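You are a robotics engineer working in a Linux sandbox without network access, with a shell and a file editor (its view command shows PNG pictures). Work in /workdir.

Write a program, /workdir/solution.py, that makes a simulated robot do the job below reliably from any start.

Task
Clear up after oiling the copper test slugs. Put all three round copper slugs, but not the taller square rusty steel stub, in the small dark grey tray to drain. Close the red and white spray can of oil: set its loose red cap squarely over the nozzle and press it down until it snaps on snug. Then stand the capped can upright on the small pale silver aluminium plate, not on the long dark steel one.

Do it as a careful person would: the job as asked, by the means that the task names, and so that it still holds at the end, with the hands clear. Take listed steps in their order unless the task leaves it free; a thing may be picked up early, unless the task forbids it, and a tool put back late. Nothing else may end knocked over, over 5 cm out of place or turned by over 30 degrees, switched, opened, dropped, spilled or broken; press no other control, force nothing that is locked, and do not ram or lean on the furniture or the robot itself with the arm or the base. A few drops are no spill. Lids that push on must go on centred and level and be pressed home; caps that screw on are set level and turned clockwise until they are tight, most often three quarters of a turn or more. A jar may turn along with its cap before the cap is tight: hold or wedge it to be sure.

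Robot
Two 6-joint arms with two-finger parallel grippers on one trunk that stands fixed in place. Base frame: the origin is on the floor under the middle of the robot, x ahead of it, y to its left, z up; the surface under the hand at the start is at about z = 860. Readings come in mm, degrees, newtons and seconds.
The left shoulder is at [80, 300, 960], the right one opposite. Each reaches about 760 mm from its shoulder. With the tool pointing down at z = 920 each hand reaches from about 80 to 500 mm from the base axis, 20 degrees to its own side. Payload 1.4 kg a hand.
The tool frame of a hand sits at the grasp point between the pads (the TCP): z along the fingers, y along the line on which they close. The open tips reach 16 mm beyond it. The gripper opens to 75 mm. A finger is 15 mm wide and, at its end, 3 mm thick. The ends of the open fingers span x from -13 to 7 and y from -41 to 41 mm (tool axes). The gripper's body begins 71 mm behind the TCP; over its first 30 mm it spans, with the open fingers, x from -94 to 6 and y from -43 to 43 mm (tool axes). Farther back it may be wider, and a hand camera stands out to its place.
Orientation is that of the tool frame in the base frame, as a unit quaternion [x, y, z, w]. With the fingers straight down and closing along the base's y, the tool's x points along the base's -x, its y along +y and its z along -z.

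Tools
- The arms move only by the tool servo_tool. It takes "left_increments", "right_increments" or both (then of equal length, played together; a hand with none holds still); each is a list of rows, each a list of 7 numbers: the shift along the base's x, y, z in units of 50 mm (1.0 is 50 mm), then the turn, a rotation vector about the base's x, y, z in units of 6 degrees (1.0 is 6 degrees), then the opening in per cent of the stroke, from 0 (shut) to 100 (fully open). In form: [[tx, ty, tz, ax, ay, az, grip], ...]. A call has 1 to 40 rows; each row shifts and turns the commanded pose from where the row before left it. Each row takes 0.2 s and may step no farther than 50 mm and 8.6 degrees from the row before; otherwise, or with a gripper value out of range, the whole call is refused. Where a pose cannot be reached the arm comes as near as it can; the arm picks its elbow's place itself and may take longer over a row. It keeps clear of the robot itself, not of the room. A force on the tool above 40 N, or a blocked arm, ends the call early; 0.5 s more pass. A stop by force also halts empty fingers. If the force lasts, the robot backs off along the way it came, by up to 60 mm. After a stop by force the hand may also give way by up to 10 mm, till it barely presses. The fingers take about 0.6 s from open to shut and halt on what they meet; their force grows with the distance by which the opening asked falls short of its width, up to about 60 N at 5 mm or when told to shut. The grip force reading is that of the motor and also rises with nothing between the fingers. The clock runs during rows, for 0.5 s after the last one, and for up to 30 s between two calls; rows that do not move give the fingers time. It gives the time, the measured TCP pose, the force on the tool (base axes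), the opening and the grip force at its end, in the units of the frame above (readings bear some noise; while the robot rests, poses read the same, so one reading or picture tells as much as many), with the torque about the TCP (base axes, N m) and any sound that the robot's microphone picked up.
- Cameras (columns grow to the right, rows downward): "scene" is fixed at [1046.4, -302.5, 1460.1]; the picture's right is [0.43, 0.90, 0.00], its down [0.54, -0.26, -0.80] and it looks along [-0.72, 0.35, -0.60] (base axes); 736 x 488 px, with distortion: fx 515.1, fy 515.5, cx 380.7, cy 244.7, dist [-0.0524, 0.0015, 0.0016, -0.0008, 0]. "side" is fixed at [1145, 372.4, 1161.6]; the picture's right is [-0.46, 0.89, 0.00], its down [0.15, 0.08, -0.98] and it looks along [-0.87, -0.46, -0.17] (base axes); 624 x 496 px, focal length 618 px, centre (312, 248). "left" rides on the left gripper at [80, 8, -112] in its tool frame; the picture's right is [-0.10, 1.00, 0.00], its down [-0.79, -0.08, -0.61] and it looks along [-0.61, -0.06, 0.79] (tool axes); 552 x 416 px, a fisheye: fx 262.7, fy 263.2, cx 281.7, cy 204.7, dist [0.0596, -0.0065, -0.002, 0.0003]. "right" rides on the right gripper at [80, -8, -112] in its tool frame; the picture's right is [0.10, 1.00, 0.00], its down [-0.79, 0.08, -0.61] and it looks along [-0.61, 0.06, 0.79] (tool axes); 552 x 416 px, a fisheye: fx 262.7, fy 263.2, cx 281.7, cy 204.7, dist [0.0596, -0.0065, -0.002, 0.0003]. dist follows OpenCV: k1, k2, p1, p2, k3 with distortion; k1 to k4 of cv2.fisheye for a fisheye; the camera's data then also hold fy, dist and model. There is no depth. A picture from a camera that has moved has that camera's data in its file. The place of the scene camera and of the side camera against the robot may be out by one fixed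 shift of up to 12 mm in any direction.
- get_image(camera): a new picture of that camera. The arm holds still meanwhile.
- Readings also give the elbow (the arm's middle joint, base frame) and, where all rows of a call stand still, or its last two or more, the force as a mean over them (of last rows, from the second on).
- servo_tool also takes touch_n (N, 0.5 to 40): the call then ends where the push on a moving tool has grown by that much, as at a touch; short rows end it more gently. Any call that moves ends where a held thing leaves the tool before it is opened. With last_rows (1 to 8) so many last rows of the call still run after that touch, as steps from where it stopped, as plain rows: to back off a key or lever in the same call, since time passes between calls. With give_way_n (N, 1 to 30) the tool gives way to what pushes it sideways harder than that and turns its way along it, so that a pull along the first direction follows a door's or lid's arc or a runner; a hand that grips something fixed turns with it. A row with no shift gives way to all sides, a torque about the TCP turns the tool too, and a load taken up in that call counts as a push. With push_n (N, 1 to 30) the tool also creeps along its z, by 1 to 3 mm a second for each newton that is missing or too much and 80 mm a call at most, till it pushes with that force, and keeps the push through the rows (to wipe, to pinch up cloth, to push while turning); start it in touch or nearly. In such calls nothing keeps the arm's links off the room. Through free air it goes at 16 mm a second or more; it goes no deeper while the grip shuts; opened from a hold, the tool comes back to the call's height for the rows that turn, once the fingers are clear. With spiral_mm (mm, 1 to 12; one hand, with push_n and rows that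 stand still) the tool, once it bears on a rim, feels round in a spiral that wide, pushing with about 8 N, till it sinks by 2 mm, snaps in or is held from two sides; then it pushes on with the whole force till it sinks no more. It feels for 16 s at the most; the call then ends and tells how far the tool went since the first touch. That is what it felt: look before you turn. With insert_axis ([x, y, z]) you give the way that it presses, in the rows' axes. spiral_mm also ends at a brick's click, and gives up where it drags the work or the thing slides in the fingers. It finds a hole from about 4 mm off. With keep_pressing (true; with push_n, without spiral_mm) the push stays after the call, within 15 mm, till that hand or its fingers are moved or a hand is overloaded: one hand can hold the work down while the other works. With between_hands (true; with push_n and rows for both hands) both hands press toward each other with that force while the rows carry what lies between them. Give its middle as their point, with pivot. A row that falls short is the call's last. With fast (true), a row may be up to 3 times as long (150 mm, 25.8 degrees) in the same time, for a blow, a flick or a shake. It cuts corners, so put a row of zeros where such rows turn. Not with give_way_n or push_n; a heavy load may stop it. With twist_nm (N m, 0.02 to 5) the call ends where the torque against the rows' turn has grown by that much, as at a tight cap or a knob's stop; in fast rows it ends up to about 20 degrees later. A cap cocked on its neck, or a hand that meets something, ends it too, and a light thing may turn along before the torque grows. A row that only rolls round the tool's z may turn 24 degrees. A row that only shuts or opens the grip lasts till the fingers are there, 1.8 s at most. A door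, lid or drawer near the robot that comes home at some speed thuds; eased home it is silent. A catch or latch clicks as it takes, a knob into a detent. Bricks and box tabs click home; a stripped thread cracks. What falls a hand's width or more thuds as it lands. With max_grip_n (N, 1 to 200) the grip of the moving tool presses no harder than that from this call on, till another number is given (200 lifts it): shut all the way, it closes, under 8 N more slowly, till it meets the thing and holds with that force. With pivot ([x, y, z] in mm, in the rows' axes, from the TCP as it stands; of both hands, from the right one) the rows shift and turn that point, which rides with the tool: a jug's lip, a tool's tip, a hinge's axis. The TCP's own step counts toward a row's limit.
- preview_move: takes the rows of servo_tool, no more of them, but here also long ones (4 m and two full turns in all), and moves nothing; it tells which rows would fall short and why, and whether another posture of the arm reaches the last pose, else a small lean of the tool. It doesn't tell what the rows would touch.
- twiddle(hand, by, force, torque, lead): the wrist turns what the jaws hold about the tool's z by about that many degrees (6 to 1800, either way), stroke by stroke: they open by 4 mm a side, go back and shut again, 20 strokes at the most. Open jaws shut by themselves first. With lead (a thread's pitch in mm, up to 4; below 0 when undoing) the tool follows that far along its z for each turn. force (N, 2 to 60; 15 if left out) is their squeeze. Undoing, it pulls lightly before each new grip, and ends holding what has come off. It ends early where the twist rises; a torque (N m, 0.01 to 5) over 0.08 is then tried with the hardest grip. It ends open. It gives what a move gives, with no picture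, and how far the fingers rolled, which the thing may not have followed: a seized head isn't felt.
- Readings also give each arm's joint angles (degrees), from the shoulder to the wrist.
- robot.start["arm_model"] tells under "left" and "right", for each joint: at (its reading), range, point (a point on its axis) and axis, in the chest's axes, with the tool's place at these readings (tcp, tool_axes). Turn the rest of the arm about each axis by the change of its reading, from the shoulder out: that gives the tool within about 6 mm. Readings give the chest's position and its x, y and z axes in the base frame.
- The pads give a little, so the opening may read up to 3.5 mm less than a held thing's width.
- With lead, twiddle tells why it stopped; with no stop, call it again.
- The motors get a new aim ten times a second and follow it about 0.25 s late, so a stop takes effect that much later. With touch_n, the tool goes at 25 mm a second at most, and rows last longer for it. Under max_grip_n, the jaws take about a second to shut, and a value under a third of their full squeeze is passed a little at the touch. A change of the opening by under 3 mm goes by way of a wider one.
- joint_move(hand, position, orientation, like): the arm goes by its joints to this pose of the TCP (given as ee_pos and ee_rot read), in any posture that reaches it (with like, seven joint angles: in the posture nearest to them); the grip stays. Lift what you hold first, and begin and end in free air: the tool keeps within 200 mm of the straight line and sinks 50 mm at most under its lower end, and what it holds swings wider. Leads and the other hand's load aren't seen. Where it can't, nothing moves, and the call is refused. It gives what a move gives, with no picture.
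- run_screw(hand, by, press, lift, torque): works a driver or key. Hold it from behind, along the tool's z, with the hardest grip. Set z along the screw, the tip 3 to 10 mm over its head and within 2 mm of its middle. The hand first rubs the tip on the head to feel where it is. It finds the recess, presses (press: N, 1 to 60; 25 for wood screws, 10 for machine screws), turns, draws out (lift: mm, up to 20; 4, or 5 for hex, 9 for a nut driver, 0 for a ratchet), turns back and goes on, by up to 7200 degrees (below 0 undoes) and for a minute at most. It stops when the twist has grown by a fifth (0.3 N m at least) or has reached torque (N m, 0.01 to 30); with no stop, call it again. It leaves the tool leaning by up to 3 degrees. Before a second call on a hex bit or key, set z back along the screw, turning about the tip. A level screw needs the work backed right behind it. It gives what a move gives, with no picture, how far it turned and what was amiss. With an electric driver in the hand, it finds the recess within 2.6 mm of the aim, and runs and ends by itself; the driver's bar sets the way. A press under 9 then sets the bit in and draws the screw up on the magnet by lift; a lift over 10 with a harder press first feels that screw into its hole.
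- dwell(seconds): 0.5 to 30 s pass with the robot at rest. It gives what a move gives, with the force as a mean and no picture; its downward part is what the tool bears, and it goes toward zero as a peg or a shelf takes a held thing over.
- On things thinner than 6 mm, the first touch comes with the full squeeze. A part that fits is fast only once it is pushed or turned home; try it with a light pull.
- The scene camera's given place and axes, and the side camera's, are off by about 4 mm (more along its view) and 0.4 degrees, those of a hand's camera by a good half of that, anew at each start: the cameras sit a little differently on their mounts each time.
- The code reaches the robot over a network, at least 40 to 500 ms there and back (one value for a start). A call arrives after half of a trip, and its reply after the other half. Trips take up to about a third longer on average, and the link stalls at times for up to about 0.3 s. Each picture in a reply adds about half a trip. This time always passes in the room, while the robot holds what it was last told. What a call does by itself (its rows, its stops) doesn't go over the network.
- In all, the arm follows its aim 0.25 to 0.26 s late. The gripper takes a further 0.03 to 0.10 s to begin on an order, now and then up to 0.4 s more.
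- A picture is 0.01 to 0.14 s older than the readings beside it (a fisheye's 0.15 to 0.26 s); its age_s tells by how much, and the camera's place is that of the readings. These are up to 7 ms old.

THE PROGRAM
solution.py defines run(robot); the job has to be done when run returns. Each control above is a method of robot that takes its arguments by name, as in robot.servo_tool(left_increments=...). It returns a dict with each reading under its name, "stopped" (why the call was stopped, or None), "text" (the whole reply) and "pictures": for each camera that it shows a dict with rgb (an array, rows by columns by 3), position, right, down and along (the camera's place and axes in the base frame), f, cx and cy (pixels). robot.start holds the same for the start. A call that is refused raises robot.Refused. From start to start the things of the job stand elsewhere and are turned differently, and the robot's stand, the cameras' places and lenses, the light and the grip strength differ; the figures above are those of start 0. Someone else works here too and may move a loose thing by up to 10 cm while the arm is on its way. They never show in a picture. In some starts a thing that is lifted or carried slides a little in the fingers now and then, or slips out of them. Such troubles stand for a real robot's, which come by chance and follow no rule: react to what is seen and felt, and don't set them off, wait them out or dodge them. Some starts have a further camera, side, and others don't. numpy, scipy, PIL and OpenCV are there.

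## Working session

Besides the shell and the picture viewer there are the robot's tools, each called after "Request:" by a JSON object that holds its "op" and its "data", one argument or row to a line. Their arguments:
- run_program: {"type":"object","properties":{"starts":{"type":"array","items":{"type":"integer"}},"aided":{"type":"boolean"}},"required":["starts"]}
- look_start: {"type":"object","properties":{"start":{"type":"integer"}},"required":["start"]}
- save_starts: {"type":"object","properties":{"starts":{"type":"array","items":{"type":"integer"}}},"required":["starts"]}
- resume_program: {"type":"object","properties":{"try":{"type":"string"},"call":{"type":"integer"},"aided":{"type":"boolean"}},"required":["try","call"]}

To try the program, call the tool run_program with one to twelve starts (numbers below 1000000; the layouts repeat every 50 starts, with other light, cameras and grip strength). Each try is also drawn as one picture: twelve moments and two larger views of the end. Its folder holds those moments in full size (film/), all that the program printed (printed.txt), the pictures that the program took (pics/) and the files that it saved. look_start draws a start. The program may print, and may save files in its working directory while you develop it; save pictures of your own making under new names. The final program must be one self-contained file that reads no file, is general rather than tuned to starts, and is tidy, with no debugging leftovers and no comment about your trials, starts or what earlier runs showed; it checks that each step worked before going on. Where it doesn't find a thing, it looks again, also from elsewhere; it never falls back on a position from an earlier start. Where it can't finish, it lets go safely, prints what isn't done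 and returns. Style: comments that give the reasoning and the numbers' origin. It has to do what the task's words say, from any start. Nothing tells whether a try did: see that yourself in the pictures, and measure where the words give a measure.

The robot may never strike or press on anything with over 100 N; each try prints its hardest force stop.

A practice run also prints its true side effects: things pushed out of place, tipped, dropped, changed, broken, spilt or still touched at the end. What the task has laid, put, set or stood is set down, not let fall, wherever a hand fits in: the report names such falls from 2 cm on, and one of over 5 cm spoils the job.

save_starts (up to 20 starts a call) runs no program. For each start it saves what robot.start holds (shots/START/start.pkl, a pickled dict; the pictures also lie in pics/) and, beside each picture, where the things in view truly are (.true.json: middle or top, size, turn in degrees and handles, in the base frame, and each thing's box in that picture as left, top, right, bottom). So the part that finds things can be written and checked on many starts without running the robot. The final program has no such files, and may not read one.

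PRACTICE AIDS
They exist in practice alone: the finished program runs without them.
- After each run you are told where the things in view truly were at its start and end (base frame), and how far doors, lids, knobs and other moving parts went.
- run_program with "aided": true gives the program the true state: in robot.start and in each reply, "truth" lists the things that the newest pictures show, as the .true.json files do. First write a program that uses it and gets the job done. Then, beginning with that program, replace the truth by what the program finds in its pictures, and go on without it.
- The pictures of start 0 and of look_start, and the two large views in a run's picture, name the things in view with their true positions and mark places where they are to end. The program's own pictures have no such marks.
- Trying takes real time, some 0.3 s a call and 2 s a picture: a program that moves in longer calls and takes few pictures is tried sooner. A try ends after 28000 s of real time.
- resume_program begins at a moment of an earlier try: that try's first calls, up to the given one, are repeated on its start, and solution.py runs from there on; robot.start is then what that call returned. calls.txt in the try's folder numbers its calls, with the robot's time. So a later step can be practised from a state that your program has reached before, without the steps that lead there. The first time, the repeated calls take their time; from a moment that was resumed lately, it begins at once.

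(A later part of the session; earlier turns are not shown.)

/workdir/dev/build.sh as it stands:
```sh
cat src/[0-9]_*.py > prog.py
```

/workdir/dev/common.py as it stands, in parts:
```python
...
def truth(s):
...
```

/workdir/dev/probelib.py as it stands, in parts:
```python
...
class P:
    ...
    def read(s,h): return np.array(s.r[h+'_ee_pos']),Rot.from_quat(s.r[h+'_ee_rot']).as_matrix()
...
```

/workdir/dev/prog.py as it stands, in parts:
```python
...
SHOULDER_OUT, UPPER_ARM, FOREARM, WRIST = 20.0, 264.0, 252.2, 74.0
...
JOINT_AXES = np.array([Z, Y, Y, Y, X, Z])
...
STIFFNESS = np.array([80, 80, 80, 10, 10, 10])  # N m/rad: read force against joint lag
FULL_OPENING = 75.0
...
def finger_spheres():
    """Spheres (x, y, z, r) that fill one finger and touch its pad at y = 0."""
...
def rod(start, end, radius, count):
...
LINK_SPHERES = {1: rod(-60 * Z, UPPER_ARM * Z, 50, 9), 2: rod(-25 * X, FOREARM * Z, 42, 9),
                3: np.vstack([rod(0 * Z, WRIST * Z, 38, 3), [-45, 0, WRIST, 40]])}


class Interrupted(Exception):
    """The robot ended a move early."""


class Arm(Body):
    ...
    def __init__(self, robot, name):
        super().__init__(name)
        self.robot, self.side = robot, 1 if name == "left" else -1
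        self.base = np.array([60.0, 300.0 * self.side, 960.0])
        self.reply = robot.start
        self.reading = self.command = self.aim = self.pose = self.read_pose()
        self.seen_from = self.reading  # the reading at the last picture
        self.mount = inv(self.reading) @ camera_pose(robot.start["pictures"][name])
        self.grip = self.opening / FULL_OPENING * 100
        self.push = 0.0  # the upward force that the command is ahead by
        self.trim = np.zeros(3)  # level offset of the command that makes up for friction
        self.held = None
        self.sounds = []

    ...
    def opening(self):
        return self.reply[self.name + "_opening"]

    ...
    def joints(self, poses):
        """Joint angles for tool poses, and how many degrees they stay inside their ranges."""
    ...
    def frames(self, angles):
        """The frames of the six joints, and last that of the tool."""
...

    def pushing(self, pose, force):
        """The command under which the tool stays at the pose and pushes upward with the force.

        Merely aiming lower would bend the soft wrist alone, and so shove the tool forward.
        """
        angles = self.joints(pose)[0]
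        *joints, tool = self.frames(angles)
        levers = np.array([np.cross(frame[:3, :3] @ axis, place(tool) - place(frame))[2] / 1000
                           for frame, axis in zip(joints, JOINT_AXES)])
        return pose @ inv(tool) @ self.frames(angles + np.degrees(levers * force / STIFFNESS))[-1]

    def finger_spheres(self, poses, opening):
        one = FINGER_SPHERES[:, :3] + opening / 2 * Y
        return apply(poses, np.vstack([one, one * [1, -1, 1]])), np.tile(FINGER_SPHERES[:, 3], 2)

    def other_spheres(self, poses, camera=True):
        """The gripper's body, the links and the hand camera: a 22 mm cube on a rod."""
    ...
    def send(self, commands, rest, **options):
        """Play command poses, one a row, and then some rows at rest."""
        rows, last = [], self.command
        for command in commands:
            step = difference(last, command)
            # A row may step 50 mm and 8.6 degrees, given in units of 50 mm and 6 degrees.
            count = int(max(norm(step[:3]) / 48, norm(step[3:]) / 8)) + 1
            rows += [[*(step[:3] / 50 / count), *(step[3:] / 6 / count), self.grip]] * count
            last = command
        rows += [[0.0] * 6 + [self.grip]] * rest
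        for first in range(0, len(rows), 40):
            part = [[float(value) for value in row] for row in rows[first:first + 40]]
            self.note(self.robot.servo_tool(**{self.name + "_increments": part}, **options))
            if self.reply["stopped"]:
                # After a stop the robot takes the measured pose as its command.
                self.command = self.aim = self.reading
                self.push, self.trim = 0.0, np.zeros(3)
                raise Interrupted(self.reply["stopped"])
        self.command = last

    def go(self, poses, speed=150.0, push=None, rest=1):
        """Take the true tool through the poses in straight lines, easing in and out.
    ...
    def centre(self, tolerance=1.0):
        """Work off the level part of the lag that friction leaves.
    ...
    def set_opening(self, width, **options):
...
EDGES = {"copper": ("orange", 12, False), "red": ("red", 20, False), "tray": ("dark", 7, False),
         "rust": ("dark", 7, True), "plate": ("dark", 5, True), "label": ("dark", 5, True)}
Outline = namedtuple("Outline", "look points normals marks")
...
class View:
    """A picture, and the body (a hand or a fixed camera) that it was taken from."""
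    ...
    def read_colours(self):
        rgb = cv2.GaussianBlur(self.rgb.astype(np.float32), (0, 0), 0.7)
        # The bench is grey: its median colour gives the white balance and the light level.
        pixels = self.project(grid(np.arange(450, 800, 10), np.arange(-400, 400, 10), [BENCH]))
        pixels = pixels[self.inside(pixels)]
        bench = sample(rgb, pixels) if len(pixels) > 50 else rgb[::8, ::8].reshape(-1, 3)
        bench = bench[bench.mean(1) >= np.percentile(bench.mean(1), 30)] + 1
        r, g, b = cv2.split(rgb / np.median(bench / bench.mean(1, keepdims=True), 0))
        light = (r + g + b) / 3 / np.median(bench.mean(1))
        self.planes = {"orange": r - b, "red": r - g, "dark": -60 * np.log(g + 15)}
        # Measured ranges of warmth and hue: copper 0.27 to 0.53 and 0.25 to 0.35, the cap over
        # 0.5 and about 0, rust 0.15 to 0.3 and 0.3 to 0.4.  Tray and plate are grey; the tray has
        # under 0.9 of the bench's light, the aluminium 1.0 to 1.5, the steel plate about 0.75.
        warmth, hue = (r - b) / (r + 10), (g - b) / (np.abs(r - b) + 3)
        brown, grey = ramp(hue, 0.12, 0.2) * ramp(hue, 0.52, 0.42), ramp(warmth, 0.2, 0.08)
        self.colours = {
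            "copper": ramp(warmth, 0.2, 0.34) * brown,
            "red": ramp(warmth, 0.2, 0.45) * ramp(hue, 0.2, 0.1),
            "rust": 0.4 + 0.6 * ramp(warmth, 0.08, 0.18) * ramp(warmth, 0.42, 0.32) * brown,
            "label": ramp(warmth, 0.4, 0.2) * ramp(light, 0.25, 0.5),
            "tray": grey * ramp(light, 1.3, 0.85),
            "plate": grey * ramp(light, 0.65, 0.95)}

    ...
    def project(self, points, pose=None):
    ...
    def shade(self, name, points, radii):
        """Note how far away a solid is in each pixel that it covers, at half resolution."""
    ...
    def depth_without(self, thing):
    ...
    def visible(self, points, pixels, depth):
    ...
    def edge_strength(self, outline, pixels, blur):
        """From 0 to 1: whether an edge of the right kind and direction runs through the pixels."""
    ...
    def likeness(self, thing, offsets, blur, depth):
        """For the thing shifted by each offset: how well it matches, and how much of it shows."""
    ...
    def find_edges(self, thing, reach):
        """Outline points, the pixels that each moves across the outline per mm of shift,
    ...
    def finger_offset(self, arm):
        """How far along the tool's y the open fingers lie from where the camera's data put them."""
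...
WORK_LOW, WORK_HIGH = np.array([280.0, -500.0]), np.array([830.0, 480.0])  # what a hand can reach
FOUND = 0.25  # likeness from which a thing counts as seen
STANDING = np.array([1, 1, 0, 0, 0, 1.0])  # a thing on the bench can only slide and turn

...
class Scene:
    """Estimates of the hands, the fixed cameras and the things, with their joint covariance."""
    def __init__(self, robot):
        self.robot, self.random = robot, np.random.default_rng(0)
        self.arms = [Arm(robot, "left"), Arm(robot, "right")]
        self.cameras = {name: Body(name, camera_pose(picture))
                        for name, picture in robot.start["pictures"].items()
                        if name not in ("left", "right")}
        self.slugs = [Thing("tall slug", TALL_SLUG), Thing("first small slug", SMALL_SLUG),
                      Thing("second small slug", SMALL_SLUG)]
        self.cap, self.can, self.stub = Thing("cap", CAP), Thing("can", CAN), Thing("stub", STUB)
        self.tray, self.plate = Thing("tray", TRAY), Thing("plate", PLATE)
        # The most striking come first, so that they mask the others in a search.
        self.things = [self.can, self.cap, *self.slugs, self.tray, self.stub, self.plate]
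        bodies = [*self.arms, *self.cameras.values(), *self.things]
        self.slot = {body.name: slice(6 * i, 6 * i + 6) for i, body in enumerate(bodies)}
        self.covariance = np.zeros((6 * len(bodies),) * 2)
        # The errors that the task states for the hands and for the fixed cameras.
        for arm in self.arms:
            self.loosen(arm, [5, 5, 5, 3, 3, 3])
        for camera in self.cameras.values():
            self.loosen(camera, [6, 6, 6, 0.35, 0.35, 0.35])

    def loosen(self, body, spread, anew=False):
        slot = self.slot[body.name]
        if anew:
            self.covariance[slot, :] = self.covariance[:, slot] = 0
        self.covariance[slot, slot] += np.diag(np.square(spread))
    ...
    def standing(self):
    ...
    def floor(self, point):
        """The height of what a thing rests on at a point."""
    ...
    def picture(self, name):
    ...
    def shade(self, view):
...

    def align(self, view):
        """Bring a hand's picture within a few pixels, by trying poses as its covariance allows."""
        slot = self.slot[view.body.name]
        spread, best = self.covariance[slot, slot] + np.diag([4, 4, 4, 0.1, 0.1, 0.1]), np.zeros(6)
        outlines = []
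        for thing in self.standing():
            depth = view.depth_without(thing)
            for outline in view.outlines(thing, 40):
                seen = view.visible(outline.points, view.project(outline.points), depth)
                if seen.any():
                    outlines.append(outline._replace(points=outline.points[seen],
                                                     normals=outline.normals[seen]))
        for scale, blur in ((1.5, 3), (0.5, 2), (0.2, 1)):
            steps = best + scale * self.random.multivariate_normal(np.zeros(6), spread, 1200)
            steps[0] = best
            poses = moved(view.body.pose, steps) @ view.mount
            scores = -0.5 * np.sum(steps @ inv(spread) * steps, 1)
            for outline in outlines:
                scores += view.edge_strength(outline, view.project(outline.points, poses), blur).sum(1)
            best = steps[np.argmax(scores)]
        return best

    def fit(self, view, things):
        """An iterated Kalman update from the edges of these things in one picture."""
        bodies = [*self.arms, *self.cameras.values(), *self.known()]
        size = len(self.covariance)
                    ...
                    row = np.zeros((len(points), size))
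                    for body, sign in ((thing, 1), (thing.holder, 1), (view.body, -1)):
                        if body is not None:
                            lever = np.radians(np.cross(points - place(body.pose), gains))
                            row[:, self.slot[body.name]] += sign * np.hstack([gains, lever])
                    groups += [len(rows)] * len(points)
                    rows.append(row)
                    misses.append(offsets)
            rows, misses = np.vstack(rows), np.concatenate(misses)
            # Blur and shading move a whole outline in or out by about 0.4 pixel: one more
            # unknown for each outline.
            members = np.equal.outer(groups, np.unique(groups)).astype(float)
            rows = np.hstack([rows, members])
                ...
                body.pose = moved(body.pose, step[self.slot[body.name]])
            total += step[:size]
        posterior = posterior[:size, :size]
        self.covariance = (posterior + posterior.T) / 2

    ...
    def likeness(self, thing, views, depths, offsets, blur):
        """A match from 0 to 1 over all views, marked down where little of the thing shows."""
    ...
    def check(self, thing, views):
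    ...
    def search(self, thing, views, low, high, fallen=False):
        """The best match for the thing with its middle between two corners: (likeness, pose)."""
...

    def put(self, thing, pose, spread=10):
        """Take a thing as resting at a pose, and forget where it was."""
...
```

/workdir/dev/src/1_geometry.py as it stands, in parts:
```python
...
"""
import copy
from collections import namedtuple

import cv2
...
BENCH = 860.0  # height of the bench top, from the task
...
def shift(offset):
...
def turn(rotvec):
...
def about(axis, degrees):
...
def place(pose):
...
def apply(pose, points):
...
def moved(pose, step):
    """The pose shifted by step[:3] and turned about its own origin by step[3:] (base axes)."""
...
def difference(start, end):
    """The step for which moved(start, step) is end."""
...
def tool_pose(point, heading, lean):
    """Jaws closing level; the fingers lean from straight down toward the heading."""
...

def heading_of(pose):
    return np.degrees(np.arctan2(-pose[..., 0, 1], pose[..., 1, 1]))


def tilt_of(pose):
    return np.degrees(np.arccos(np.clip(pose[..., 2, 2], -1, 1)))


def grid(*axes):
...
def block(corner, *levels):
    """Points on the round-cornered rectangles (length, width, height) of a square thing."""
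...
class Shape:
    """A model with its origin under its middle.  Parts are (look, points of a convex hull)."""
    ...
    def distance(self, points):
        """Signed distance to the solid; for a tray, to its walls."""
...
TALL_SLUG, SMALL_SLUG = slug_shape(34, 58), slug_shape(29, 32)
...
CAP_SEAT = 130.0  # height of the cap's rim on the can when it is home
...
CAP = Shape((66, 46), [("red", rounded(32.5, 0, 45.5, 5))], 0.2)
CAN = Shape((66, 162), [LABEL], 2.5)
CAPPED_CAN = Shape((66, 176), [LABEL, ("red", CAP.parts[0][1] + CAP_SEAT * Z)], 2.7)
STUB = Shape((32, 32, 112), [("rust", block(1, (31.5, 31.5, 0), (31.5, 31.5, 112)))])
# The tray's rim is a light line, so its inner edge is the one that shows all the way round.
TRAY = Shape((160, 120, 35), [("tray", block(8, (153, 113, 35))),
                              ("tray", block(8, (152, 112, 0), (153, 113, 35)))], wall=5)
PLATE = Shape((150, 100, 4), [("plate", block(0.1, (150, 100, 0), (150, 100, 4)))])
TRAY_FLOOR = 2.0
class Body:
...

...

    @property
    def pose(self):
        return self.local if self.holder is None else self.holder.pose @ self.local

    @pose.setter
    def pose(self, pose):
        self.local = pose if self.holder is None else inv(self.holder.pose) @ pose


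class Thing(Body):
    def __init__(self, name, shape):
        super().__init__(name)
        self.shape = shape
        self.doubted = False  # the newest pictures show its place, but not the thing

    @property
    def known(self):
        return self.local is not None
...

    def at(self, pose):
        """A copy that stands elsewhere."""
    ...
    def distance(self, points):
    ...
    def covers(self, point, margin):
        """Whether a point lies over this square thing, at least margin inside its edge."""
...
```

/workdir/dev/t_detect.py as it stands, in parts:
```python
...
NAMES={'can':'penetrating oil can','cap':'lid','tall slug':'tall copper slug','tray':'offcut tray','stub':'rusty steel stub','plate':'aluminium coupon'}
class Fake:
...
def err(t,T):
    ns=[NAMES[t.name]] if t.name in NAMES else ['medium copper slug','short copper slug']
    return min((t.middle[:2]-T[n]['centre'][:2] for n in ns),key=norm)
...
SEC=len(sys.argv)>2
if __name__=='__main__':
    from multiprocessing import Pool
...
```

View /workdir/view/a.png

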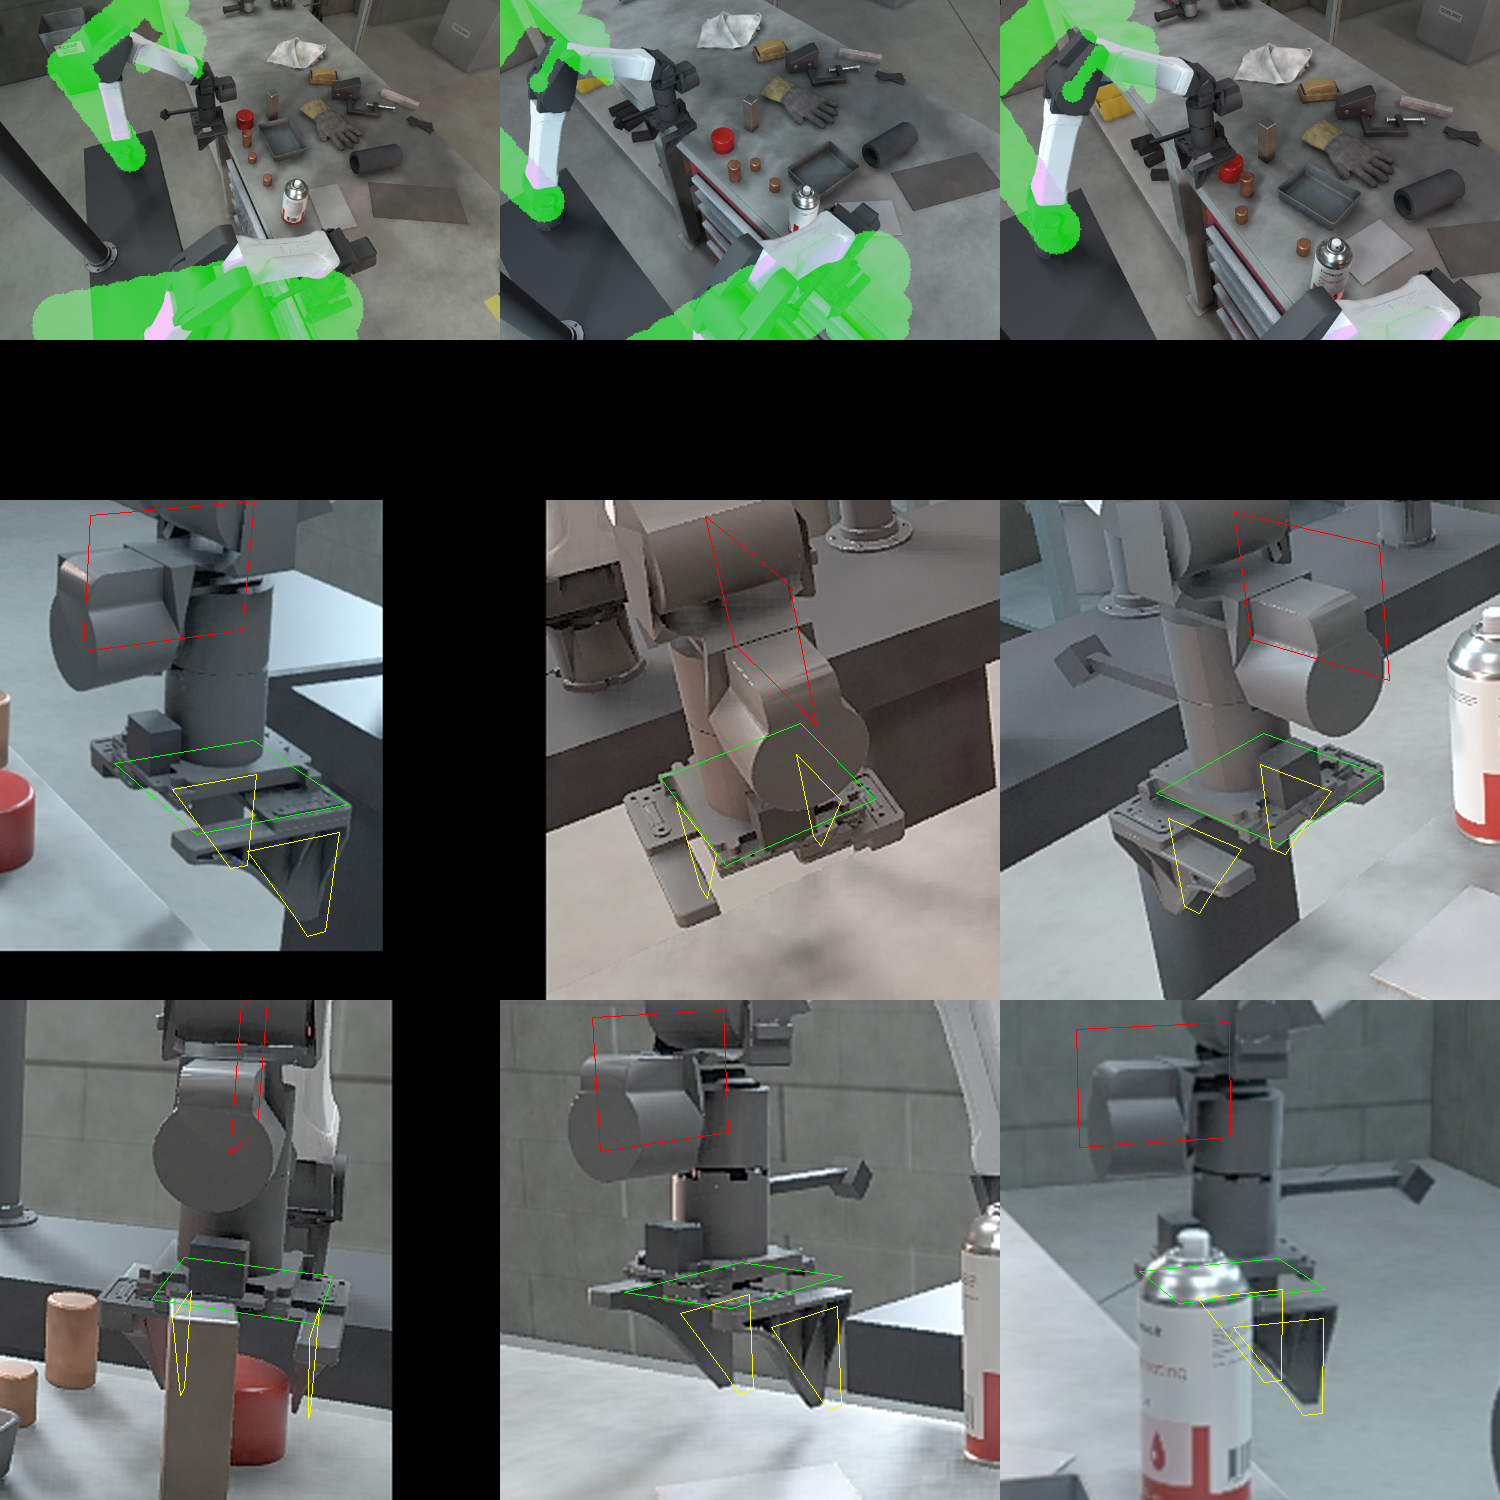

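```bash
cd /workdir/dev; export OMP_NUM_THREADS=1 OPENBLAS_NUM_THREADS=1
python - <<'E'
p='src/1_geometry.py'; s=open(p).read()
s=s.replace('''def tilt_of(pose):
    return np.degrees(np.arccos(np.clip(pose[..., 2, 2], -1, 1)))
''','''def bearing(way):
    return np.degrees(np.arctan2(way[..., 1], way[..., 0]))


def tilt_of(pose):
    return np.degrees(np.arccos(np.clip(pose[..., 2, 2], -1, 1)))
''')
s=s.replace('''def heading_of(pose):
    return np.degrees(np.arctan2(-pose[..., 0, 1], pose[..., 1, 1]))
''','''def heading_of(pose):
    return bearing(pose[..., :3, 1]) - 90
''')
s=s.replace('''STUB = Shape((32, 32, 112), [("rust", block(1, (31.5, 31.5, 0), (31.5, 31.5, 112)))])''',
'''STUB = Shape((32, 32, 112), [("rust", block(1, (31.5, 31.5, 0), (31.5, 31.5, 112))),
                             ("steel", block(1, (31.5, 31.5, 112)))])''')
s=s.replace('''        self.doubted = False  # the newest pictures show its place, but not the thing
''','''        self.doubted = False  # the newest pictures show its place, but not the thing
''')
s=s.replace('''    def at(self, pose):''','''    @property
    def lying(self):
        return 45 < tilt_of(self.pose) < 135

    @property
    def rest_height(self):
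        """Height of its middle over what it rests on."""
        return self.shape.radius if self.lying else self.shape.half[2]

    @property
    def levelling(self):
        """The least turn after which it rests flat."""
        axis = self.pose[:3, 2]
        flat = axis * ([1, 1, 0] if self.lying else Z)
        return turn(Rotation.align_vectors(flat, axis)[0].as_rotvec(degrees=True))

    def at(self, pose):''')
open(p,'w').write(s)

p='src/2_arm.py'; s=open(p).read()
s=s.replace('''3: np.vstack([rod(0 * Z, WRIST * Z, 38, 3), [-45, 0, WRIST, 40]])}''','''3: np.vstack([rod(0 * Z, WRIST * Z, 38, 3), rod([-40, 0, WRIST], [-72, 0, WRIST], 40, 2)])}''')
s=s.replace('''class Interrupted(Exception):
    """The robot ended a move early."""
''','''class Setback(Exception):
    """A step went wrong, so that the job has to be looked at afresh."""
''').replace('raise Interrupted(','raise Setback(')
old=s[s.index('    def pushing'):s.index('    def finger_spheres(self')]
new='''    def pushing(self, poses, force):
        """The commands under which the tool stays at the poses and pushes upward with the force.

        Merely aiming lower would bend the soft wrist alone, and so shove the tool forward.
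        """
        angles = self.joints(poses)[0]
        *joints, tool = self.frames(angles)
        levers = np.stack([np.cross(frame[..., :3, :3] @ axis, place(tool) - place(frame))[..., 2]
                           for frame, axis in zip(joints, JOINT_AXES)], -1) / 1000
        return poses @ inv(tool) @ self.frames(angles + np.degrees(levers * force / STIFFNESS))[-1]

'''
s=s.replace(old,new)
s=s.replace('''        self.held = None
''','''        # At rest the hand is high up, out of the other's way, and its camera faces the work.
        self.rest = tool_pose([290, 290 * self.side, 1150], -32 * self.side, 40)
        self.held = None
''')
open(p,'w').write(s)

p='src/3_view.py'; s=open(p).read()
s=s.replace('''"rust": ("dark", 7, True), "plate"''','''"rust": ("dark", 7, True), "steel": ("dark", 7, True), "plate"''')
s=s.replace('''            "tray": grey''','''            "steel": np.ones_like(grey),  # the stub's sawn top mirrors whatever is above it
            "tray": grey''')
open(p,'w').write(s)

p='src/4_scene.py'; s=open(p).read()
s=s.replace('''FOUND = 0.25  # likeness from which a thing counts as seen
''','''FOUND, SURE = 0.27, 0.5  # likeness from which a thing counts as seen, and as needing no search
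''')
s=s.replace('''        for camera in self.cameras.values():
            self.loosen(camera, [6, 6, 6, 0.35, 0.35, 0.35])
''','''        for camera in self.cameras.values():
            self.loosen(camera, [6, 6, 6, 0.35, 0.35, 0.35])
        # The cap leaves the jaws only 4 mm a side, so a hand camera's sideways error counts.
        for arm in self.arms:
            view = View(robot.start["pictures"][arm.name], arm, arm.mount)
            arm.mount = shift(-view.finger_offset(arm) * Y) @ arm.mount
''')
old=s[s.index('    def align'):s.index('    def fit')]
new='''    def align(self, view):
        """Bring a picture within a pixel or two, by trying poses as its covariance allows."""
        slot = self.slot[view.body.name]
        spread, best = self.covariance[slot, slot] + np.diag([2, 2, 2, 0.03, 0.03, 0.03]), np.zeros(6)
        outlines = []
        self.shade(view)
        for thing in self.standing():
            depth = view.depth_without(thing)
            for outline in view.outlines(thing, 40):
                seen = view.visible(outline.points, view.project(outline.points), depth)
                if seen.any():
                    outlines.append(outline._replace(points=outline.points[seen],
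                                                     normals=outline.normals[seen]))
        for scale, blur in ((1.5, 3), (0.5, 2), (0.2, 1)):
            steps = best + scale * self.random.multivariate_normal(np.zeros(6), spread, 1000)
            steps[0] = best
            poses = moved(view.body.pose, steps) @ view.mount
            scores = -0.5 * np.sum(steps @ inv(spread) * steps, 1)
            for outline in outlines:
                scores += view.edge_strength(outline, view.project(outline.points, poses), blur).sum(1)
            best = steps[np.argmax(scores)]
        view.body.pose = moved(view.body.pose, best)
        return best

'''
s=s.replace(old,new)
old=s[s.index('    def fit'):s.index('            rows, misses = np.vstack')]
new='''    def fit(self, views, total):
        """An iterated Kalman update from the edges in the pictures.

        total is the step by which the estimates have left their priors already.
        """
        bodies = [*self.arms, *self.cameras.values(), *self.known()]
        things = [thing for thing in self.known() if not thing.doubted]
        size = len(self.covariance)
        for reach in (6, 4, 3, 2, 2):
            rows, misses, groups = [np.zeros((0, size))], [np.zeros(0)], []
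            for view, thing in itertools.product(views, things):
                for points, gains, offsets in view.find_edges(thing, reach):
                    row = np.zeros((len(points), size))
                    for body, sign in ((thing, 1), (thing.holder, 1), (view.body, -1)):
                        if body is not None:
                            lever = np.radians(np.cross(points - place(body.pose), gains))
                            row[:, self.slot[body.name]] += sign * np.hstack([gains, lever])
                    groups += [len(rows)] * len(points)
                    rows.append(row)
                    misses.append(offsets)
'''
s=s.replace(old,new)
s=s.replace('''            total += step[:size]
''','''            total = total + step[:size]
''')
s=s.rstrip()+'''

    def search_hand(self, thing, views):
        """The best match for a held thing that may have slid or turned between the pads."""
        depths = [view.depth_without(thing) for view in views]
        hand, slides = thing.holder.pose, np.arange(-30, 31, 1.5)
        offsets = grid(slides, [0], slides) @ hand[:3, :3].T
        best = (0.0, None)
        for angle in np.arange(-30, 31, 5):
            trial = thing.at(hand @ about(Y, angle) @ thing.local)
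            matches = self.likeness(trial, views, depths, offsets, 1)[0]
            if matches.max() > best[0]:
                best = (matches.max(), shift(offsets[np.argmax(matches)]) @ trial.pose)
        return best

    def recognise(self, thing, views, everywhere, least=FOUND):
        """Check that a thing is where it was, or else find it again."""
        match, shown = self.check(thing, views) if thing.known else (0.0, 1.0)
        if match > SURE or shown < 0.5:  # of a hidden thing there is nothing new to learn
            thing.doubted = thing.doubted and match <= SURE
            return
        if thing.holder:
            better, pose = self.search_hand(thing, views)
        elif thing.known and not (everywhere and match < FOUND):
            # Someone may have moved it by 100 mm.
            better, pose = self.search(thing, views, thing.middle[:2] - 120, thing.middle[:2] + 120)
        else:
            better, pose = self.search(thing, views, WORK_LOW, WORK_HIGH, fallen=thing.known)
        thing.doubted = max(match, better) < least
        if better > max(least, match + 0.12):
            if thing.holder:
                thing.pose = pose
                self.loosen(thing, [4] * 6, anew=True)
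            else:
                self.put(thing, pose, 10)
            for view in views:
                self.shade(view)

    def update(self, views, everywhere):
        total = np.zeros(len(self.covariance))
        for view in views:
            total[self.slot[view.body.name]] = self.align(view)
        for view in views:
            self.shade(view)
        for thing in self.things if everywhere else self.known():
            self.recognise(thing, views, everywhere)
        self.fit(views, total)

    def look(self, arm):
        """Correct the estimates from the scene camera and from this hand's camera."""
        for thing in self.known():  # a held thing may slide, and any other be nudged
            self.loosen(thing, [1.5] * 6 if thing.holder else 0.3 * STANDING)
        self.update([self.picture("scene"), self.picture(arm.name)], False)

    def survey(self):
        """Look for everything, everywhere, with every camera."""
        views = [self.picture(name) for name in ("scene", *{*self.cameras} - {"scene"}, "left", "right")]
        if not self.known():
            # The coloured things are plain in one picture, and bring the others into register.
            self.shade(views[0])
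            for thing in (self.can, self.cap, *self.slugs):
                self.recognise(thing, views[:1], True, least=SURE)
        for _ in range(2):
            self.update(views, True)

    # ---- taking hold and letting go

    def put(self, thing, pose, spread):
        """Take a thing as resting at a pose, and forget where it was."""
        thing.holder, thing.doubted = None, False
        thing.pose = pose
        self.loosen(thing, STANDING * [spread, spread, 0, 0, 0, 5], anew=True)

    def attach(self, thing, arm):
        """The closed jaws have centred the thing between them."""
        across = arm.pose[:3, 1]
        pose = shift((place(arm.pose) - thing.middle) @ across * across) @ thing.pose
        thing.holder, arm.held = arm, thing
        thing.pose = pose
        self.loosen(thing, [1.5] * 6, anew=True)

    def detach(self, arm):
        """The thing has come to rest straight below where it was held."""
        thing, arm.held = arm.held, None
        middle = [*thing.middle[:2], self.floor(thing.middle) + thing.rest_height]
        self.put(thing, shift(middle) @ thing.levelling @ shift(-thing.middle) @ thing.pose, 3)


'''
old=s[s.index('    def put(self, thing, pose, spread=10)'):s.index('    def search_hand')]
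s=s.replace(old,'')
open(p,'w').write(s)
p='src/1_geometry.py'; s=open(p).read()
s=s.replace('import copy\n','import copy\nimport itertools\n'); open(p,'w').write(s)
E
cat > src/5_planner.py <<'E'
# ---------------------------------------------------------------- planning

# How each thing is held: the TCP's height over its foot, the leans to choose from (best first)
# and the point from which the hand comes in (ahead, left, up).  The finger tips end 17 mm below
# the TCP.  Beyond 50 degrees the hand camera would touch the bench; under 65 degrees the
# gripper's body would touch the top of the can.
Style = namedtuple("Style", "height leans approach")
LOW_LEANS, HIGH_LEANS = [30, 25, 35, 20, 40, 45, 50], [70, 65, 75, 80]
STYLES = {SMALL_SLUG: Style(22, LOW_LEANS, [-5, 0, 45]), TALL_SLUG: Style(40, LOW_LEANS, [-5, 0, 55]),
          CAP: Style(27, LOW_LEANS, [-5, 0, 52]), CAN: Style(100, HIGH_LEANS, [-70, 0, 15]),
          CAPPED_CAN: Style(105, HIGH_LEANS, [-70, 0, 15])}
LEAST_GAP, AMPLE_GAP = 2.0, 20.0
IMPOSSIBLE = -1000.0
HARDEST_PUSH = 20.0  # the cap snaps at about 12 N; at 24 N the arm lags so far that it stops

# Where a thing may go: points under its middle, a bonus for each, how far above them it
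# arrives, what it is put on, and the hardest downward push that is needed there.
Goals = namedtuple("Goals", "points bonus hover support push")
Move = namedtuple("Move", "score arm thing grasp relay")


def approach(pose, thing):
    """The pose from which the open hand comes to a grasp, and to which it withdraws."""
    way = apply(about(Z, heading_of(pose)), np.array([STYLES[thing.shape].approach]))[..., 0, :]
    return shift(way) @ pose


def jaw_opening(thing, spare):
    return min(2 * thing.shape.radius + 2 * spare, FULL_OPENING)


class Planner:
    def __init__(self, scene):
        self.scene = scene
        self.free_ground = None

    def mark_ground(self):
        """Between the things of the job there is bench for certain, and no other clutter."""
        scene = self.scene
        points = [thing.middle[:2] for thing in scene.standing() if thing is not scene.stub]
        self.free_ground = cv2.convexHull(np.float32(points))

    def depth_in_ground(self, point):
        return cv2.pointPolygonTest(self.free_ground, (float(point[0]), float(point[1])), True)

    def gaps(self, arm, poses, opening, touched=()):
        """For each pose, the least room that the arm and what it holds have.

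        A degree left to a joint's limit counts as 3 mm.  The fingers are placed by sight; the
        rest of the arm is 6 mm less sure.
        """
        gaps = 3 * arm.joints(poses)[1]
        reachable = gaps > 0
        poses = poses[reachable]
        fingers, finger_radii = arm.finger_spheres(poses, opening)
        others, other_radii = arm.other_spheres(poses)
        room = [(others[..., 2] - BENCH - other_radii).min(-1) - 6]
        if arm.held and arm.held not in touched:
            load = apply(poses @ arm.held.local, arm.held.shape.skin[::5])
            fingers = np.concatenate([fingers, load], -2)
            finger_radii = np.r_[finger_radii, np.zeros(load.shape[-2])]
        for thing in self.scene.standing():
            if thing not in touched[:1]:
                room.append((thing.distance(others) - other_radii).min(-1) - 6)
            if thing not in touched:
                room.append((thing.distance(fingers) - finger_radii).min(-1))
        gaps[reachable] = np.minimum(gaps[reachable], np.min(room, 0))
        return gaps

    def rate(self, arm, thing, holds, goals, headings=None):
        """For each hold and goal point: the score and the tool pose of the best heading.

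        A hold is the tool's pose from the point under the thing's middle, at heading 0.
        """
        points = np.reshape(goals.points, (-1, 1, 3))
        radial = bearing(points - arm.base)
        if headings is None:
            headings = radial + np.arange(-48, 49, 12)
        poses = shift(points) @ about(Z, headings + 0 * radial) @ holds[:, None, None]
        touched, opening = (thing, goals.support), jaw_opening(thing, 7)
        gaps = np.min([self.gaps(arm, poses, opening, touched),
                       self.gaps(arm, approach(poses, thing), opening, touched),
                       3 * arm.joints(shift(goals.hover * Z) @ poses)[1],
                       3 * arm.joints(arm.pushing(poses, -goals.push))[1]], 0)
        # Other things being equal, the wrist is best straight.
        scores = np.minimum(gaps, AMPLE_GAP) - 0.06 * np.abs((headings - radial + 180) % 360 - 180)
        scores = np.where(gaps > LEAST_GAP, scores, IMPOSSIBLE)
        best = np.argmax(scores, -1)[..., None]
        return (np.take_along_axis(scores, best, -1)[..., 0],
                np.take_along_axis(poses, best[..., None, None], 2)[:, :, 0])

    def clear_of_things(self, thing, points, gap):
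        """Which of the points have room for the thing, other than on the plate's edge."""
        clear = np.ones(len(points), bool)
        reach = norm(thing.shape.half[1:]) if thing.lying else thing.shape.radius
        for other in self.scene.standing():
            if other is not thing:
                clear &= other.distance(points + 2 * Z) > reach + gap
        return clear

    def tray_spots(self, slug):
        """The far corners come first, so that the hand need not reach over a slug later."""
        tray = self.scene.tray
        points = apply(tray.pose, grid(np.linspace(-48, 48, 5), np.linspace(-26, 26, 3), [TRAY_FLOOR]))
        points = points[self.clear_of_things(slug, points, 5)]
        offsets = points - place(tray.pose)
        # It arrives 20 mm above the wall.
        return Goals(points, 0.06 * (norm(offsets, axis=1) + offsets[:, 0]), TRAY.height + 18, None, 3)

    def can_top(self, cap):
        # It arrives 14 mm above the nozzle.
        can = self.scene.can
        return Goals([place(can.pose) + CAP_SEAT * Z], 0, CAN.height - CAP_SEAT + 14, can, HARDEST_PUSH)

    def plate_spots(self, can):
        offsets = grid([-20, 0, 20], [-6, 0, 6], [0])
        points = apply(self.scene.plate.pose, offsets + PLATE.height * Z)
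        return Goals(points, -0.5 * norm(offsets, axis=1), 20, self.scene.plate, 3)

    def bench_spots(self, thing):
        points = grid(*(np.arange(a, b, 25) for a, b in zip(WORK_LOW, WORK_HIGH)), [BENCH])
        depths = np.array([self.depth_in_ground(point) for point in points])
        usable = ((depths > 0) & self.clear_of_things(thing, points, 15)
                  & ~self.scene.tray.covers(points, 0))
        return Goals(points[usable], 0.1 * np.minimum(depths[usable], 30), 22, None, 3)

    def move(self, thing, goals):
        """The best grasp for taking a thing to a goal, if need be by way of a spot on the bench."""
        style, arms = STYLES[thing.shape], self.scene.arms
        height, headings = style.height, None
        if thing.lying:  # the jaws go across its axis
            height, headings = SMALL_SLUG.height - 11, bearing(thing.pose[:3, 2]) + np.array([0, 180])
        holds = tool_pose(height * Z, 0, style.leans)
        awkward = 0.5 * np.arange(len(holds))[:, None]
        here = Goals([thing.middle - thing.rest_height * Z], 0, 25, None, 0)
        picks = [self.rate(arm, thing, holds, here, headings) for arm in arms]
        places = [self.rate(arm, thing, holds, goals)[0] for arm in arms]
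        moves = []

        def consider(arm, pick, scores, spots):
            # The tightest place counts most; the sum breaks ties.
            scores = np.minimum(pick[0], scores) + 0.2 * (pick[0] + scores) - awkward
            scores = scores + (spots or goals).bonus - (8 if spots else 0)
            if scores.size:
                hold, point = np.unravel_index(np.argmax(scores), scores.shape)
                relay = spots._replace(points=spots.points[[point]], bonus=0) if spots else None
                moves.append(Move(scores.max(), arm, thing, pick[1][hold, 0], relay))

        for arm, pick, scores in zip(arms, picks, places):
            consider(arm, pick, scores, None)
        if not moves or max(move.score for move in moves) < 12:
            spots = self.bench_spots(thing)
            relays = [self.rate(arm, thing, holds, spots)[0] for arm in arms]
            onward = np.max([np.minimum(relay, scores.max(1, keepdims=True, initial=IMPOSSIBLE)) - awkward
                             for relay, scores in zip(relays, places)], (0, 1))
            for arm, pick, scores in zip(arms, picks, relays):
                consider(arm, pick, np.minimum(scores, onward), spots)
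        return max(moves, key=lambda move: move.score, default=Move(IMPOSSIBLE, *[None] * 4))

    def hold_of(self, arm):
        """The hold under which what the arm holds would rest flat."""
        thing = arm.held
        hold = shift(thing.rest_height * Z) @ thing.levelling @ shift(-thing.middle) @ arm.pose
        return about(Z, -heading_of(hold)) @ hold

    def placing(self, arm, goals):
        """The tool pose that puts what the arm holds on the best goal point, or None."""
        if not len(goals.points):
            return None
        scores, poses = (part[0] for part in self.rate(arm, arm.held, self.hold_of(arm)[None], goals))
        scores = scores + goals.bonus - 0.04 * norm(place(poses) - place(arm.pose), axis=1)
        return poses[np.argmax(scores)] if scores.max() > IMPOSSIBLE / 2 else None

    def route(self, arm, goal):
        """Waypoints to a goal: up, across and down.

        What is carried stays low and over the bench, in case it slips; an empty hand keeps
        well off everything.
        """
        start, routes = arm.pose, []
        ample, climb = (18, 3.0) if arm.held else (35, 0.5)
        low = min(start[2, 3], goal[2, 3])
        aside = np.cross(place(goal) - place(start), Z)
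        aside /= norm(aside) + 1e-9
        leans = [0] if arm.held else [0, 20]  # a hand that leans more reaches higher
        for height, detour, lean in itertools.product(np.arange(low, 1140, 20), (0, -70, 70, -140, 140), leans):
            ends = [shift(max(height - pose[2, 3], 0) * Z) @ pose
                    @ about(Y, -lean * (height > pose[2, 3] + 30)) for pose in (start, goal)]
            via = shift(detour * aside) @ moved(ends[0], difference(*ends) / 2)
            cost = climb * (height - low) + abs(detour) + 2 * lean
            if detour and self.depth_in_ground(place(via)) < 0 and height < 1000 + 100 * bool(arm.held):
                cost += 1000
            routes.append((cost, [start, ends[0], via, ends[1], goal]))
        best = (np.inf, None, None)
        for cost, waypoints in sorted(routes, key=lambda route: route[0]):
            if cost >= best[0]:
                break
            steps = [difference(a, b) for a, b in zip(waypoints, waypoints[1:])]
            poses = np.concatenate([moved(pose, np.outer(np.linspace(0, 1, int(norm(step) / 15) + 2)[1:], step))
                                    for pose, step in zip(waypoints, steps)])
            gaps = self.gaps(arm, poses, arm.opening)
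            # The ends may be tight already; no other place ought to be tighter than they are.
            cost += np.sum(np.maximum(ample - gaps, 0) ** 2) * 20 / ample + 1e4 * (gaps.min() < min(gaps[0], gaps[-1], 3))
            if cost < best[0]:
                best = (cost, waypoints[1:], gaps)
        self.last_route = best
        return best[1]


E
cat > src/6_job.py <<'E'
# ---------------------------------------------------------------- the job


class Replan(Setback):
    """A thing has been moved; the estimates are up to date, but the plan is not."""


class Job:
    def __init__(self, robot):
        self.scene = Scene(robot)
        self.planner = Planner(self.scene)
        self.arms = self.scene.arms

    # ---- getting about

    def travel(self, arm, goal):
        arm.go(self.planner.route(arm, goal), speed=170 if arm.held else 300)

    def rest(self, arm):
        if norm(place(arm.target) - place(arm.rest)) > 40:
            self.travel(arm, arm.rest)

    def begin(self):
        """The hands may start round or beside a thing: straight up, then back and up."""
        for arm in self.arms:
            raised = shift(70 * Z) @ arm.pose
            back = tool_pose([arm.rest[0, 3] - 20, raised[1, 3], 1060], 0, 25)
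            arm.go([raised], speed=120)
            arm.go([back, arm.rest], speed=300)

    def survey(self):
        """Find every thing; for one that is missing, look again from elsewhere."""
        for arm in self.arms:
            self.rest(arm)
        self.scene.survey()
        for point, heading, lean in (([400, 130, 1120], -5, 35), ([430, 400, 1120], -55, 35)):
            if not self.missing():
                return
            for arm in self.arms:
                arm.go([tool_pose(np.multiply(point, [1, arm.side, 1]), heading * arm.side, lean)], speed=300)
                self.scene.survey()
                arm.go([arm.rest], speed=300)

    def missing(self):
        return [thing for thing in self.scene.things if not thing.known or thing.doubted]

    def look(self, arm, *needed):
        self.scene.look(arm)
        for thing in needed:
            if thing and thing.doubted:
                raise Setback(f"the {thing.name} is not to be seen where it was")

    def settle(self, arm, aim, needed, tolerance, tries=3):
        """Go to aim() and look, until the hand is there to within the tolerance, level."""
        for _ in range(tries):
            arm.go([aim()], speed=80)
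            arm.centre()
            before = place(aim())
            self.look(arm, *needed)
            if norm(place(aim()) - before) > 20:
                raise Replan("something has been moved")
            if norm((place(aim()) - place(arm.pose))[:2]) < tolerance:
                return

    # ---- picking up and setting down

    def pick(self, move):
        arm, thing = move.arm, move.thing
        for other in self.arms:
            if other is not arm:
                self.rest(other)
        # The grasp follows the thing as the estimate of its place improves.
        planned_at = thing.middle

        def grasp():
            return shift(thing.middle - planned_at) @ move.grasp

        arm.set_opening(jaw_opening(thing, 7))
        self.travel(arm, approach(grasp(), thing))
        self.look(arm, thing)
        if norm(thing.middle - planned_at) > 15:
            raise Replan(f"the {thing.name} has been moved")
        self.settle(arm, lambda: approach(grasp(), thing), [thing], 2.0, tries=2)
        self.settle(arm, grasp, [thing], 3.0, tries=2)
        arm.set_opening(0)
        if abs(arm.opening - 2 * thing.shape.radius) > 5:
            width = arm.opening
            arm.set_opening(jaw_opening(thing, 7))
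            arm.go([approach(arm.target, thing)], speed=80)
            raise Setback(f"the jaws closed to {width:.0f} mm, not on the {thing.name}")
        self.scene.attach(thing, arm)
        arm.go([arm.target], push=thing.shape.weight, rest=0)
        arm.go([shift(25 * Z) @ arm.target], speed=80)
        self.look(arm, thing)

    def carry(self, arm, find_goals):
        """Bring what the arm holds over a goal.  Returns a function that gives the tool pose
        which sets it down there, by the newest estimates."""
        thing = arm.held
        for _ in range(4):
            goals = find_goals(thing)
            pose = self.planner.placing(arm, goals)
            if pose is None:
                raise Setback(f"the {thing.name} can't be put in its place with this hold")
            above = shift(goals.hover * Z) @ pose
            step = difference(arm.target, above)
            if norm(step[:2]) < 15 and norm(step[3:]) < 15 and abs(step[2]) < 20:
                point = place(pose @ inv(self.planner.hold_of(arm)))
                index = np.argmin(norm(goals.points - point, axis=1))
                return point, heading_of(pose)
            self.travel(arm, above)
            self.look(arm, thing, goals.support)
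        raise Setback(f"the place for the {thing.name} keeps changing")

    def set_down(self, arm, point, heading):
        thing = arm.held

        def aim(height):
            return shift(point + height * Z) @ about(Z, heading) @ self.planner.hold_of(arm)

        arm.go([aim((thing.middle - point)[2] - thing.rest_height)], speed=80)
        arm.centre(1.5)
        arm.go([aim(4)], speed=60)
        # The height is unsure by some millimetres, so the thing is felt down: the push turns
        # from bearing its weight to 2.5 N downward, and then to nothing.
        arm.go([aim(0)], push=-2.5, rest=2)
        arm.go([arm.target], push=0)
        self.scene.detach(arm)
        self.let_go(arm, thing)

    def let_go(self, arm, thing):
        arm.set_opening(jaw_opening(thing, 6))
        arm.go([approach(arm.target, thing)], speed=80)
        self.look(arm, thing)

    def press_cap(self, arm, heading):
        scene, cap, can = self.scene, self.scene.cap, self.scene.can

        def aim(height):
            return (shift(place(can.pose) + (CAP_SEAT + height) * Z) @ about(Z, heading)
                    @ self.planner.hold_of(arm))

        hover = self.planner.can_top(cap).hover
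        for _ in range(4):
            self.settle(arm, lambda: aim(hover), [cap, can], 2.0)
            # Here the rim is round the nozzle and the top of the dome, but still free.
            self.settle(arm, lambda: aim(14), [cap, can], 1.2, tries=4)
            arm.sounds = []
            arm.go([aim(0)], push=-3, speed=25)
            for push in np.arange(6, HARDEST_PUSH + 1, 2):
                arm.go([arm.target], push=-push, rest=0)
                if any("snap" in sound for sound in arm.sounds):
                    break
            arm.go([arm.target], push=0)
            if any("snap" in sound for sound in arm.sounds):
                scene.things.remove(cap)
                can.shape, arm.held = CAPPED_CAN, None
                arm.set_opening(FULL_OPENING)
                arm.go([approach(arm.target, cap)], speed=80)
                return self.look(arm, can)
            print("The cap did not snap on; lifting it to try again.")
            arm.go([aim(hover)], speed=60)
            self.look(arm, cap, can)
        raise Setback("the cap does not snap on")

    def transfer(self, things, find_goals):
        """Move whichever of the things is easiest one step on its way."""
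        move = max((self.planner.move(thing, find_goals(thing)) for thing in things),
                   key=lambda move: move.score)
        if move.score < IMPOSSIBLE / 2:
            raise Setback(f"no hand has a clear way to move the {things[0].name}")
        self.pick(move)
        point, heading = self.carry(move.arm, (lambda _: move.relay) if move.relay else find_goals)
        if move.thing is self.scene.cap and not move.relay:
            self.press_cap(move.arm, heading)
        else:
            self.set_down(move.arm, point, heading)

    def recover(self):
        """Leave both hands empty and open."""
        for arm in self.arms:
            thing = arm.held
            if thing and arm.opening > 2 * thing.shape.radius - 6:
                arm.go([arm.target], push=thing.shape.weight)
                self.set_down(arm, *self.carry(arm, self.planner.bench_spots))
            elif thing:
                self.scene.detach(arm)
                thing.doubted = True
                arm.go([shift(30 * Z) @ arm.target], push=0, speed=80)
            if arm.opening < 20:
                arm.set_opening(50)

    # ---- the steps in their order

    def steps_left(self):
        """(what is not done, the things to move for it, where they go)."""
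        scene, planner, steps = self.scene, self.planner, []

        def rests_on(thing, support, margin):
            return (thing.known and support.known and not thing.doubted and not thing.holder
                    and support.covers(thing.middle, margin))

        slugs = [slug for slug in scene.slugs if not rests_on(slug, scene.tray, 10)]
        if slugs:
            steps.append((f"{len(slugs)} of the slugs not in the tray", slugs, planner.tray_spots))
        if scene.cap in scene.things:
            steps.append(("the cap not on the can", [scene.cap], planner.can_top))
        if not rests_on(scene.can, scene.plate, 30) or scene.can.lying:
            steps.append(("the can not on the aluminium plate", [scene.can], planner.plate_spots))
        return steps

    def work(self):
        setbacks, surveyed = 0, False
        while setbacks < 8:
            try:
                if not surveyed:
                    self.recover()
                    self.survey()
                    if self.missing():
                        raise Setback("not found: " + ", ".join(t.name for t in self.missing()))
                    if self.planner.free_ground is None:
                        self.planner.mark_ground()
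                    if not self.steps_left():
                        return
                self.transfer(*self.steps_left()[0][1:])
                surveyed = bool(self.steps_left())
            except Setback as setback:
                print(f"Setback: {setback}.")
                setbacks += 1
                surveyed = isinstance(setback, Replan) and not any(arm.held for arm in self.arms)


def run(robot):
    job = Job(robot)
    job.begin()
    job.work()
    left = [step[0] for step in job.steps_left()]
    print("Not done: " + "; ".join(left) + "." if left else "All done.")
E
cat > t_plan.py <<'E'
import sys,time
from common import *
import prog; from prog import *
from t_detect import NAMES,Fake
def setup(s):
    job=Job(Fake(load(s))); sc=job.scene; T=truth(s)
    for t in sc.things:
        n=NAMES.get(t.name) or ('medium copper slug' if 'first' in t.name else 'short copper slug')
        sc.put(t,shift([*T[n]['centre'][:2],860])@about(Z,T[n].get('yaw') or 0),1)
    for a in sc.arms: a.pose=a.rest
    job.planner.mark_ground(); return job
def sim(s,job=None):
    job=job or setup(s); sc=job.scene; pl=job.planner; out=[]; t0=time.time(); worst=99; hi=0
    def trav(a,g):
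        nonlocal worst
        w=pl.route(a,g); m=pl.last_route[2].min(); worst=min(worst,m); h=max(p[2,3] for p in w)-min(g[2,3],a.pose[2,3]); a.pose=g; return m,h
    for k in range(12):
        st=job.steps_left()
        if not st: break
        _,things,fg=st[0]
        mv=max((pl.move(t,fg(t)) for t in things),key=lambda m:m.score)
        if mv.score<-500: out.append('IMPOSSIBLE '+things[0].name); worst=-99; break
        a,t=mv.arm,mv.thing
        for o in sc.arms:
            if o is not a and o.pose is not o.rest: trav(o,o.rest)
        a.reply=dict(a.reply); a.reply[a.name+'_opening']=jaw_opening(t,7)
        r1=trav(a,approach(mv.grasp,t)); g1=pl.gaps(a,mv.grasp[None],a.opening,(t,))[0]
        a.pose=mv.grasp; sc.attach(t,a); a.pose=shift(25*Z)@a.pose; a.reply[a.name+'_opening']=2*t.shape.radius
        G=mv.relay or fg(t); pose=pl.placing(a,G)
        if pose is None: out.append('NOPLACE'); worst=-99; break
        r2=trav(a,shift(G.hover*Z)@pose); a.reply[a.name+'_opening']=jaw_opening(t,6); a.pose=pose; g2=pl.gaps(a,pose[None],a.opening,(t,G.support))[0]
        if t is sc.cap and not mv.relay: sc.things.remove(t); sc.can.shape=CAPPED_CAN; a.held=None
        else: sc.detach(a)
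        a.pose=approach(pose,t); worst=min(worst,g1,g2)
        out.append('%s%s:%s%d g%.0f/%.0f r%.0f/%.0f^%.0f'%(t.name[:3],'~' if mv.relay else '',a.name[0],180-tilt_of(mv.grasp)+.5,g1,g2,r1[0],r2[0],r2[1]))
    for o in sc.arms:
        if o.pose is not o.rest: trav(o,o.rest)
    return s,worst,out,time.time()-t0
if __name__=='__main__':
    from multiprocessing import Pool
    R=Pool(2).map(sim,eval(sys.argv[1]),1)
    for s,w,out,t in R:
        if w<float(sys.argv[2]): print(s,'%.0f'%w,' | '.join(out),'%.0fs'%t)
    print(np.sort([r[1] for r in R]).round(),np.mean([len(r[2]) for r in R]),np.mean([r[3] for r in R]))
E
sh build.sh; python t_plan.py "range(8)" 99
```

```text
0 -99 fir:r50 g11/10 r-16/9^30 | sec~:r30 g10/10 r7/-12^20 | sec:l35 g10/7 r-16/3^30 | tal~:r40 g8/7 r-16/3^40 | tal:l30 g6/4 r-16/3^30 | IMPOSSIBLE cap 9s
1 -99 tal:r50 g10/10 r-16/10^40 | IMPOSSIBLE first small slug 1s
2 -99 fir~:l25 g6/6 r-16/6^40 | fir:r25 g6/8 r-16/6^30 | IMPOSSIBLE tall slug 3s
3 -99 tal~:l35 g8/5 r-16/4^3 | tal:r50 g10/11 r-24/8^30 | sec~:l20 g5/11 r-16/6^3 | sec:r45 g12/12 r-16/-28^30 | IMPOSSIBLE first small slug 6s
4 -99 IMPOSSIBLE tall slug 0s
5 -99 tal:r40 g9/8 r-16/-26^30 | fir~:l30 g8/7 r-16/-0^3 | fir:r50 g9/6 r-16/7^30 | IMPOSSIBLE second small slug 4s
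6 -99 fir:r30 g7/8 r-16/2^30 | sec:r25 g4/4 r4/5^40 | IMPOSSIBLE tall slug 2s
7 -99 tal:l35 g7/7 r-16/7^30 | fir~:r25 g6/7 r-16/6^3 | fir:l20 g5/8 r-16/4^30 | IMPOSSIBLE second small slug 4s
[-99 -99 -99 -99 -99 -99 -99 -99] 3.5 3.697757214307785
```

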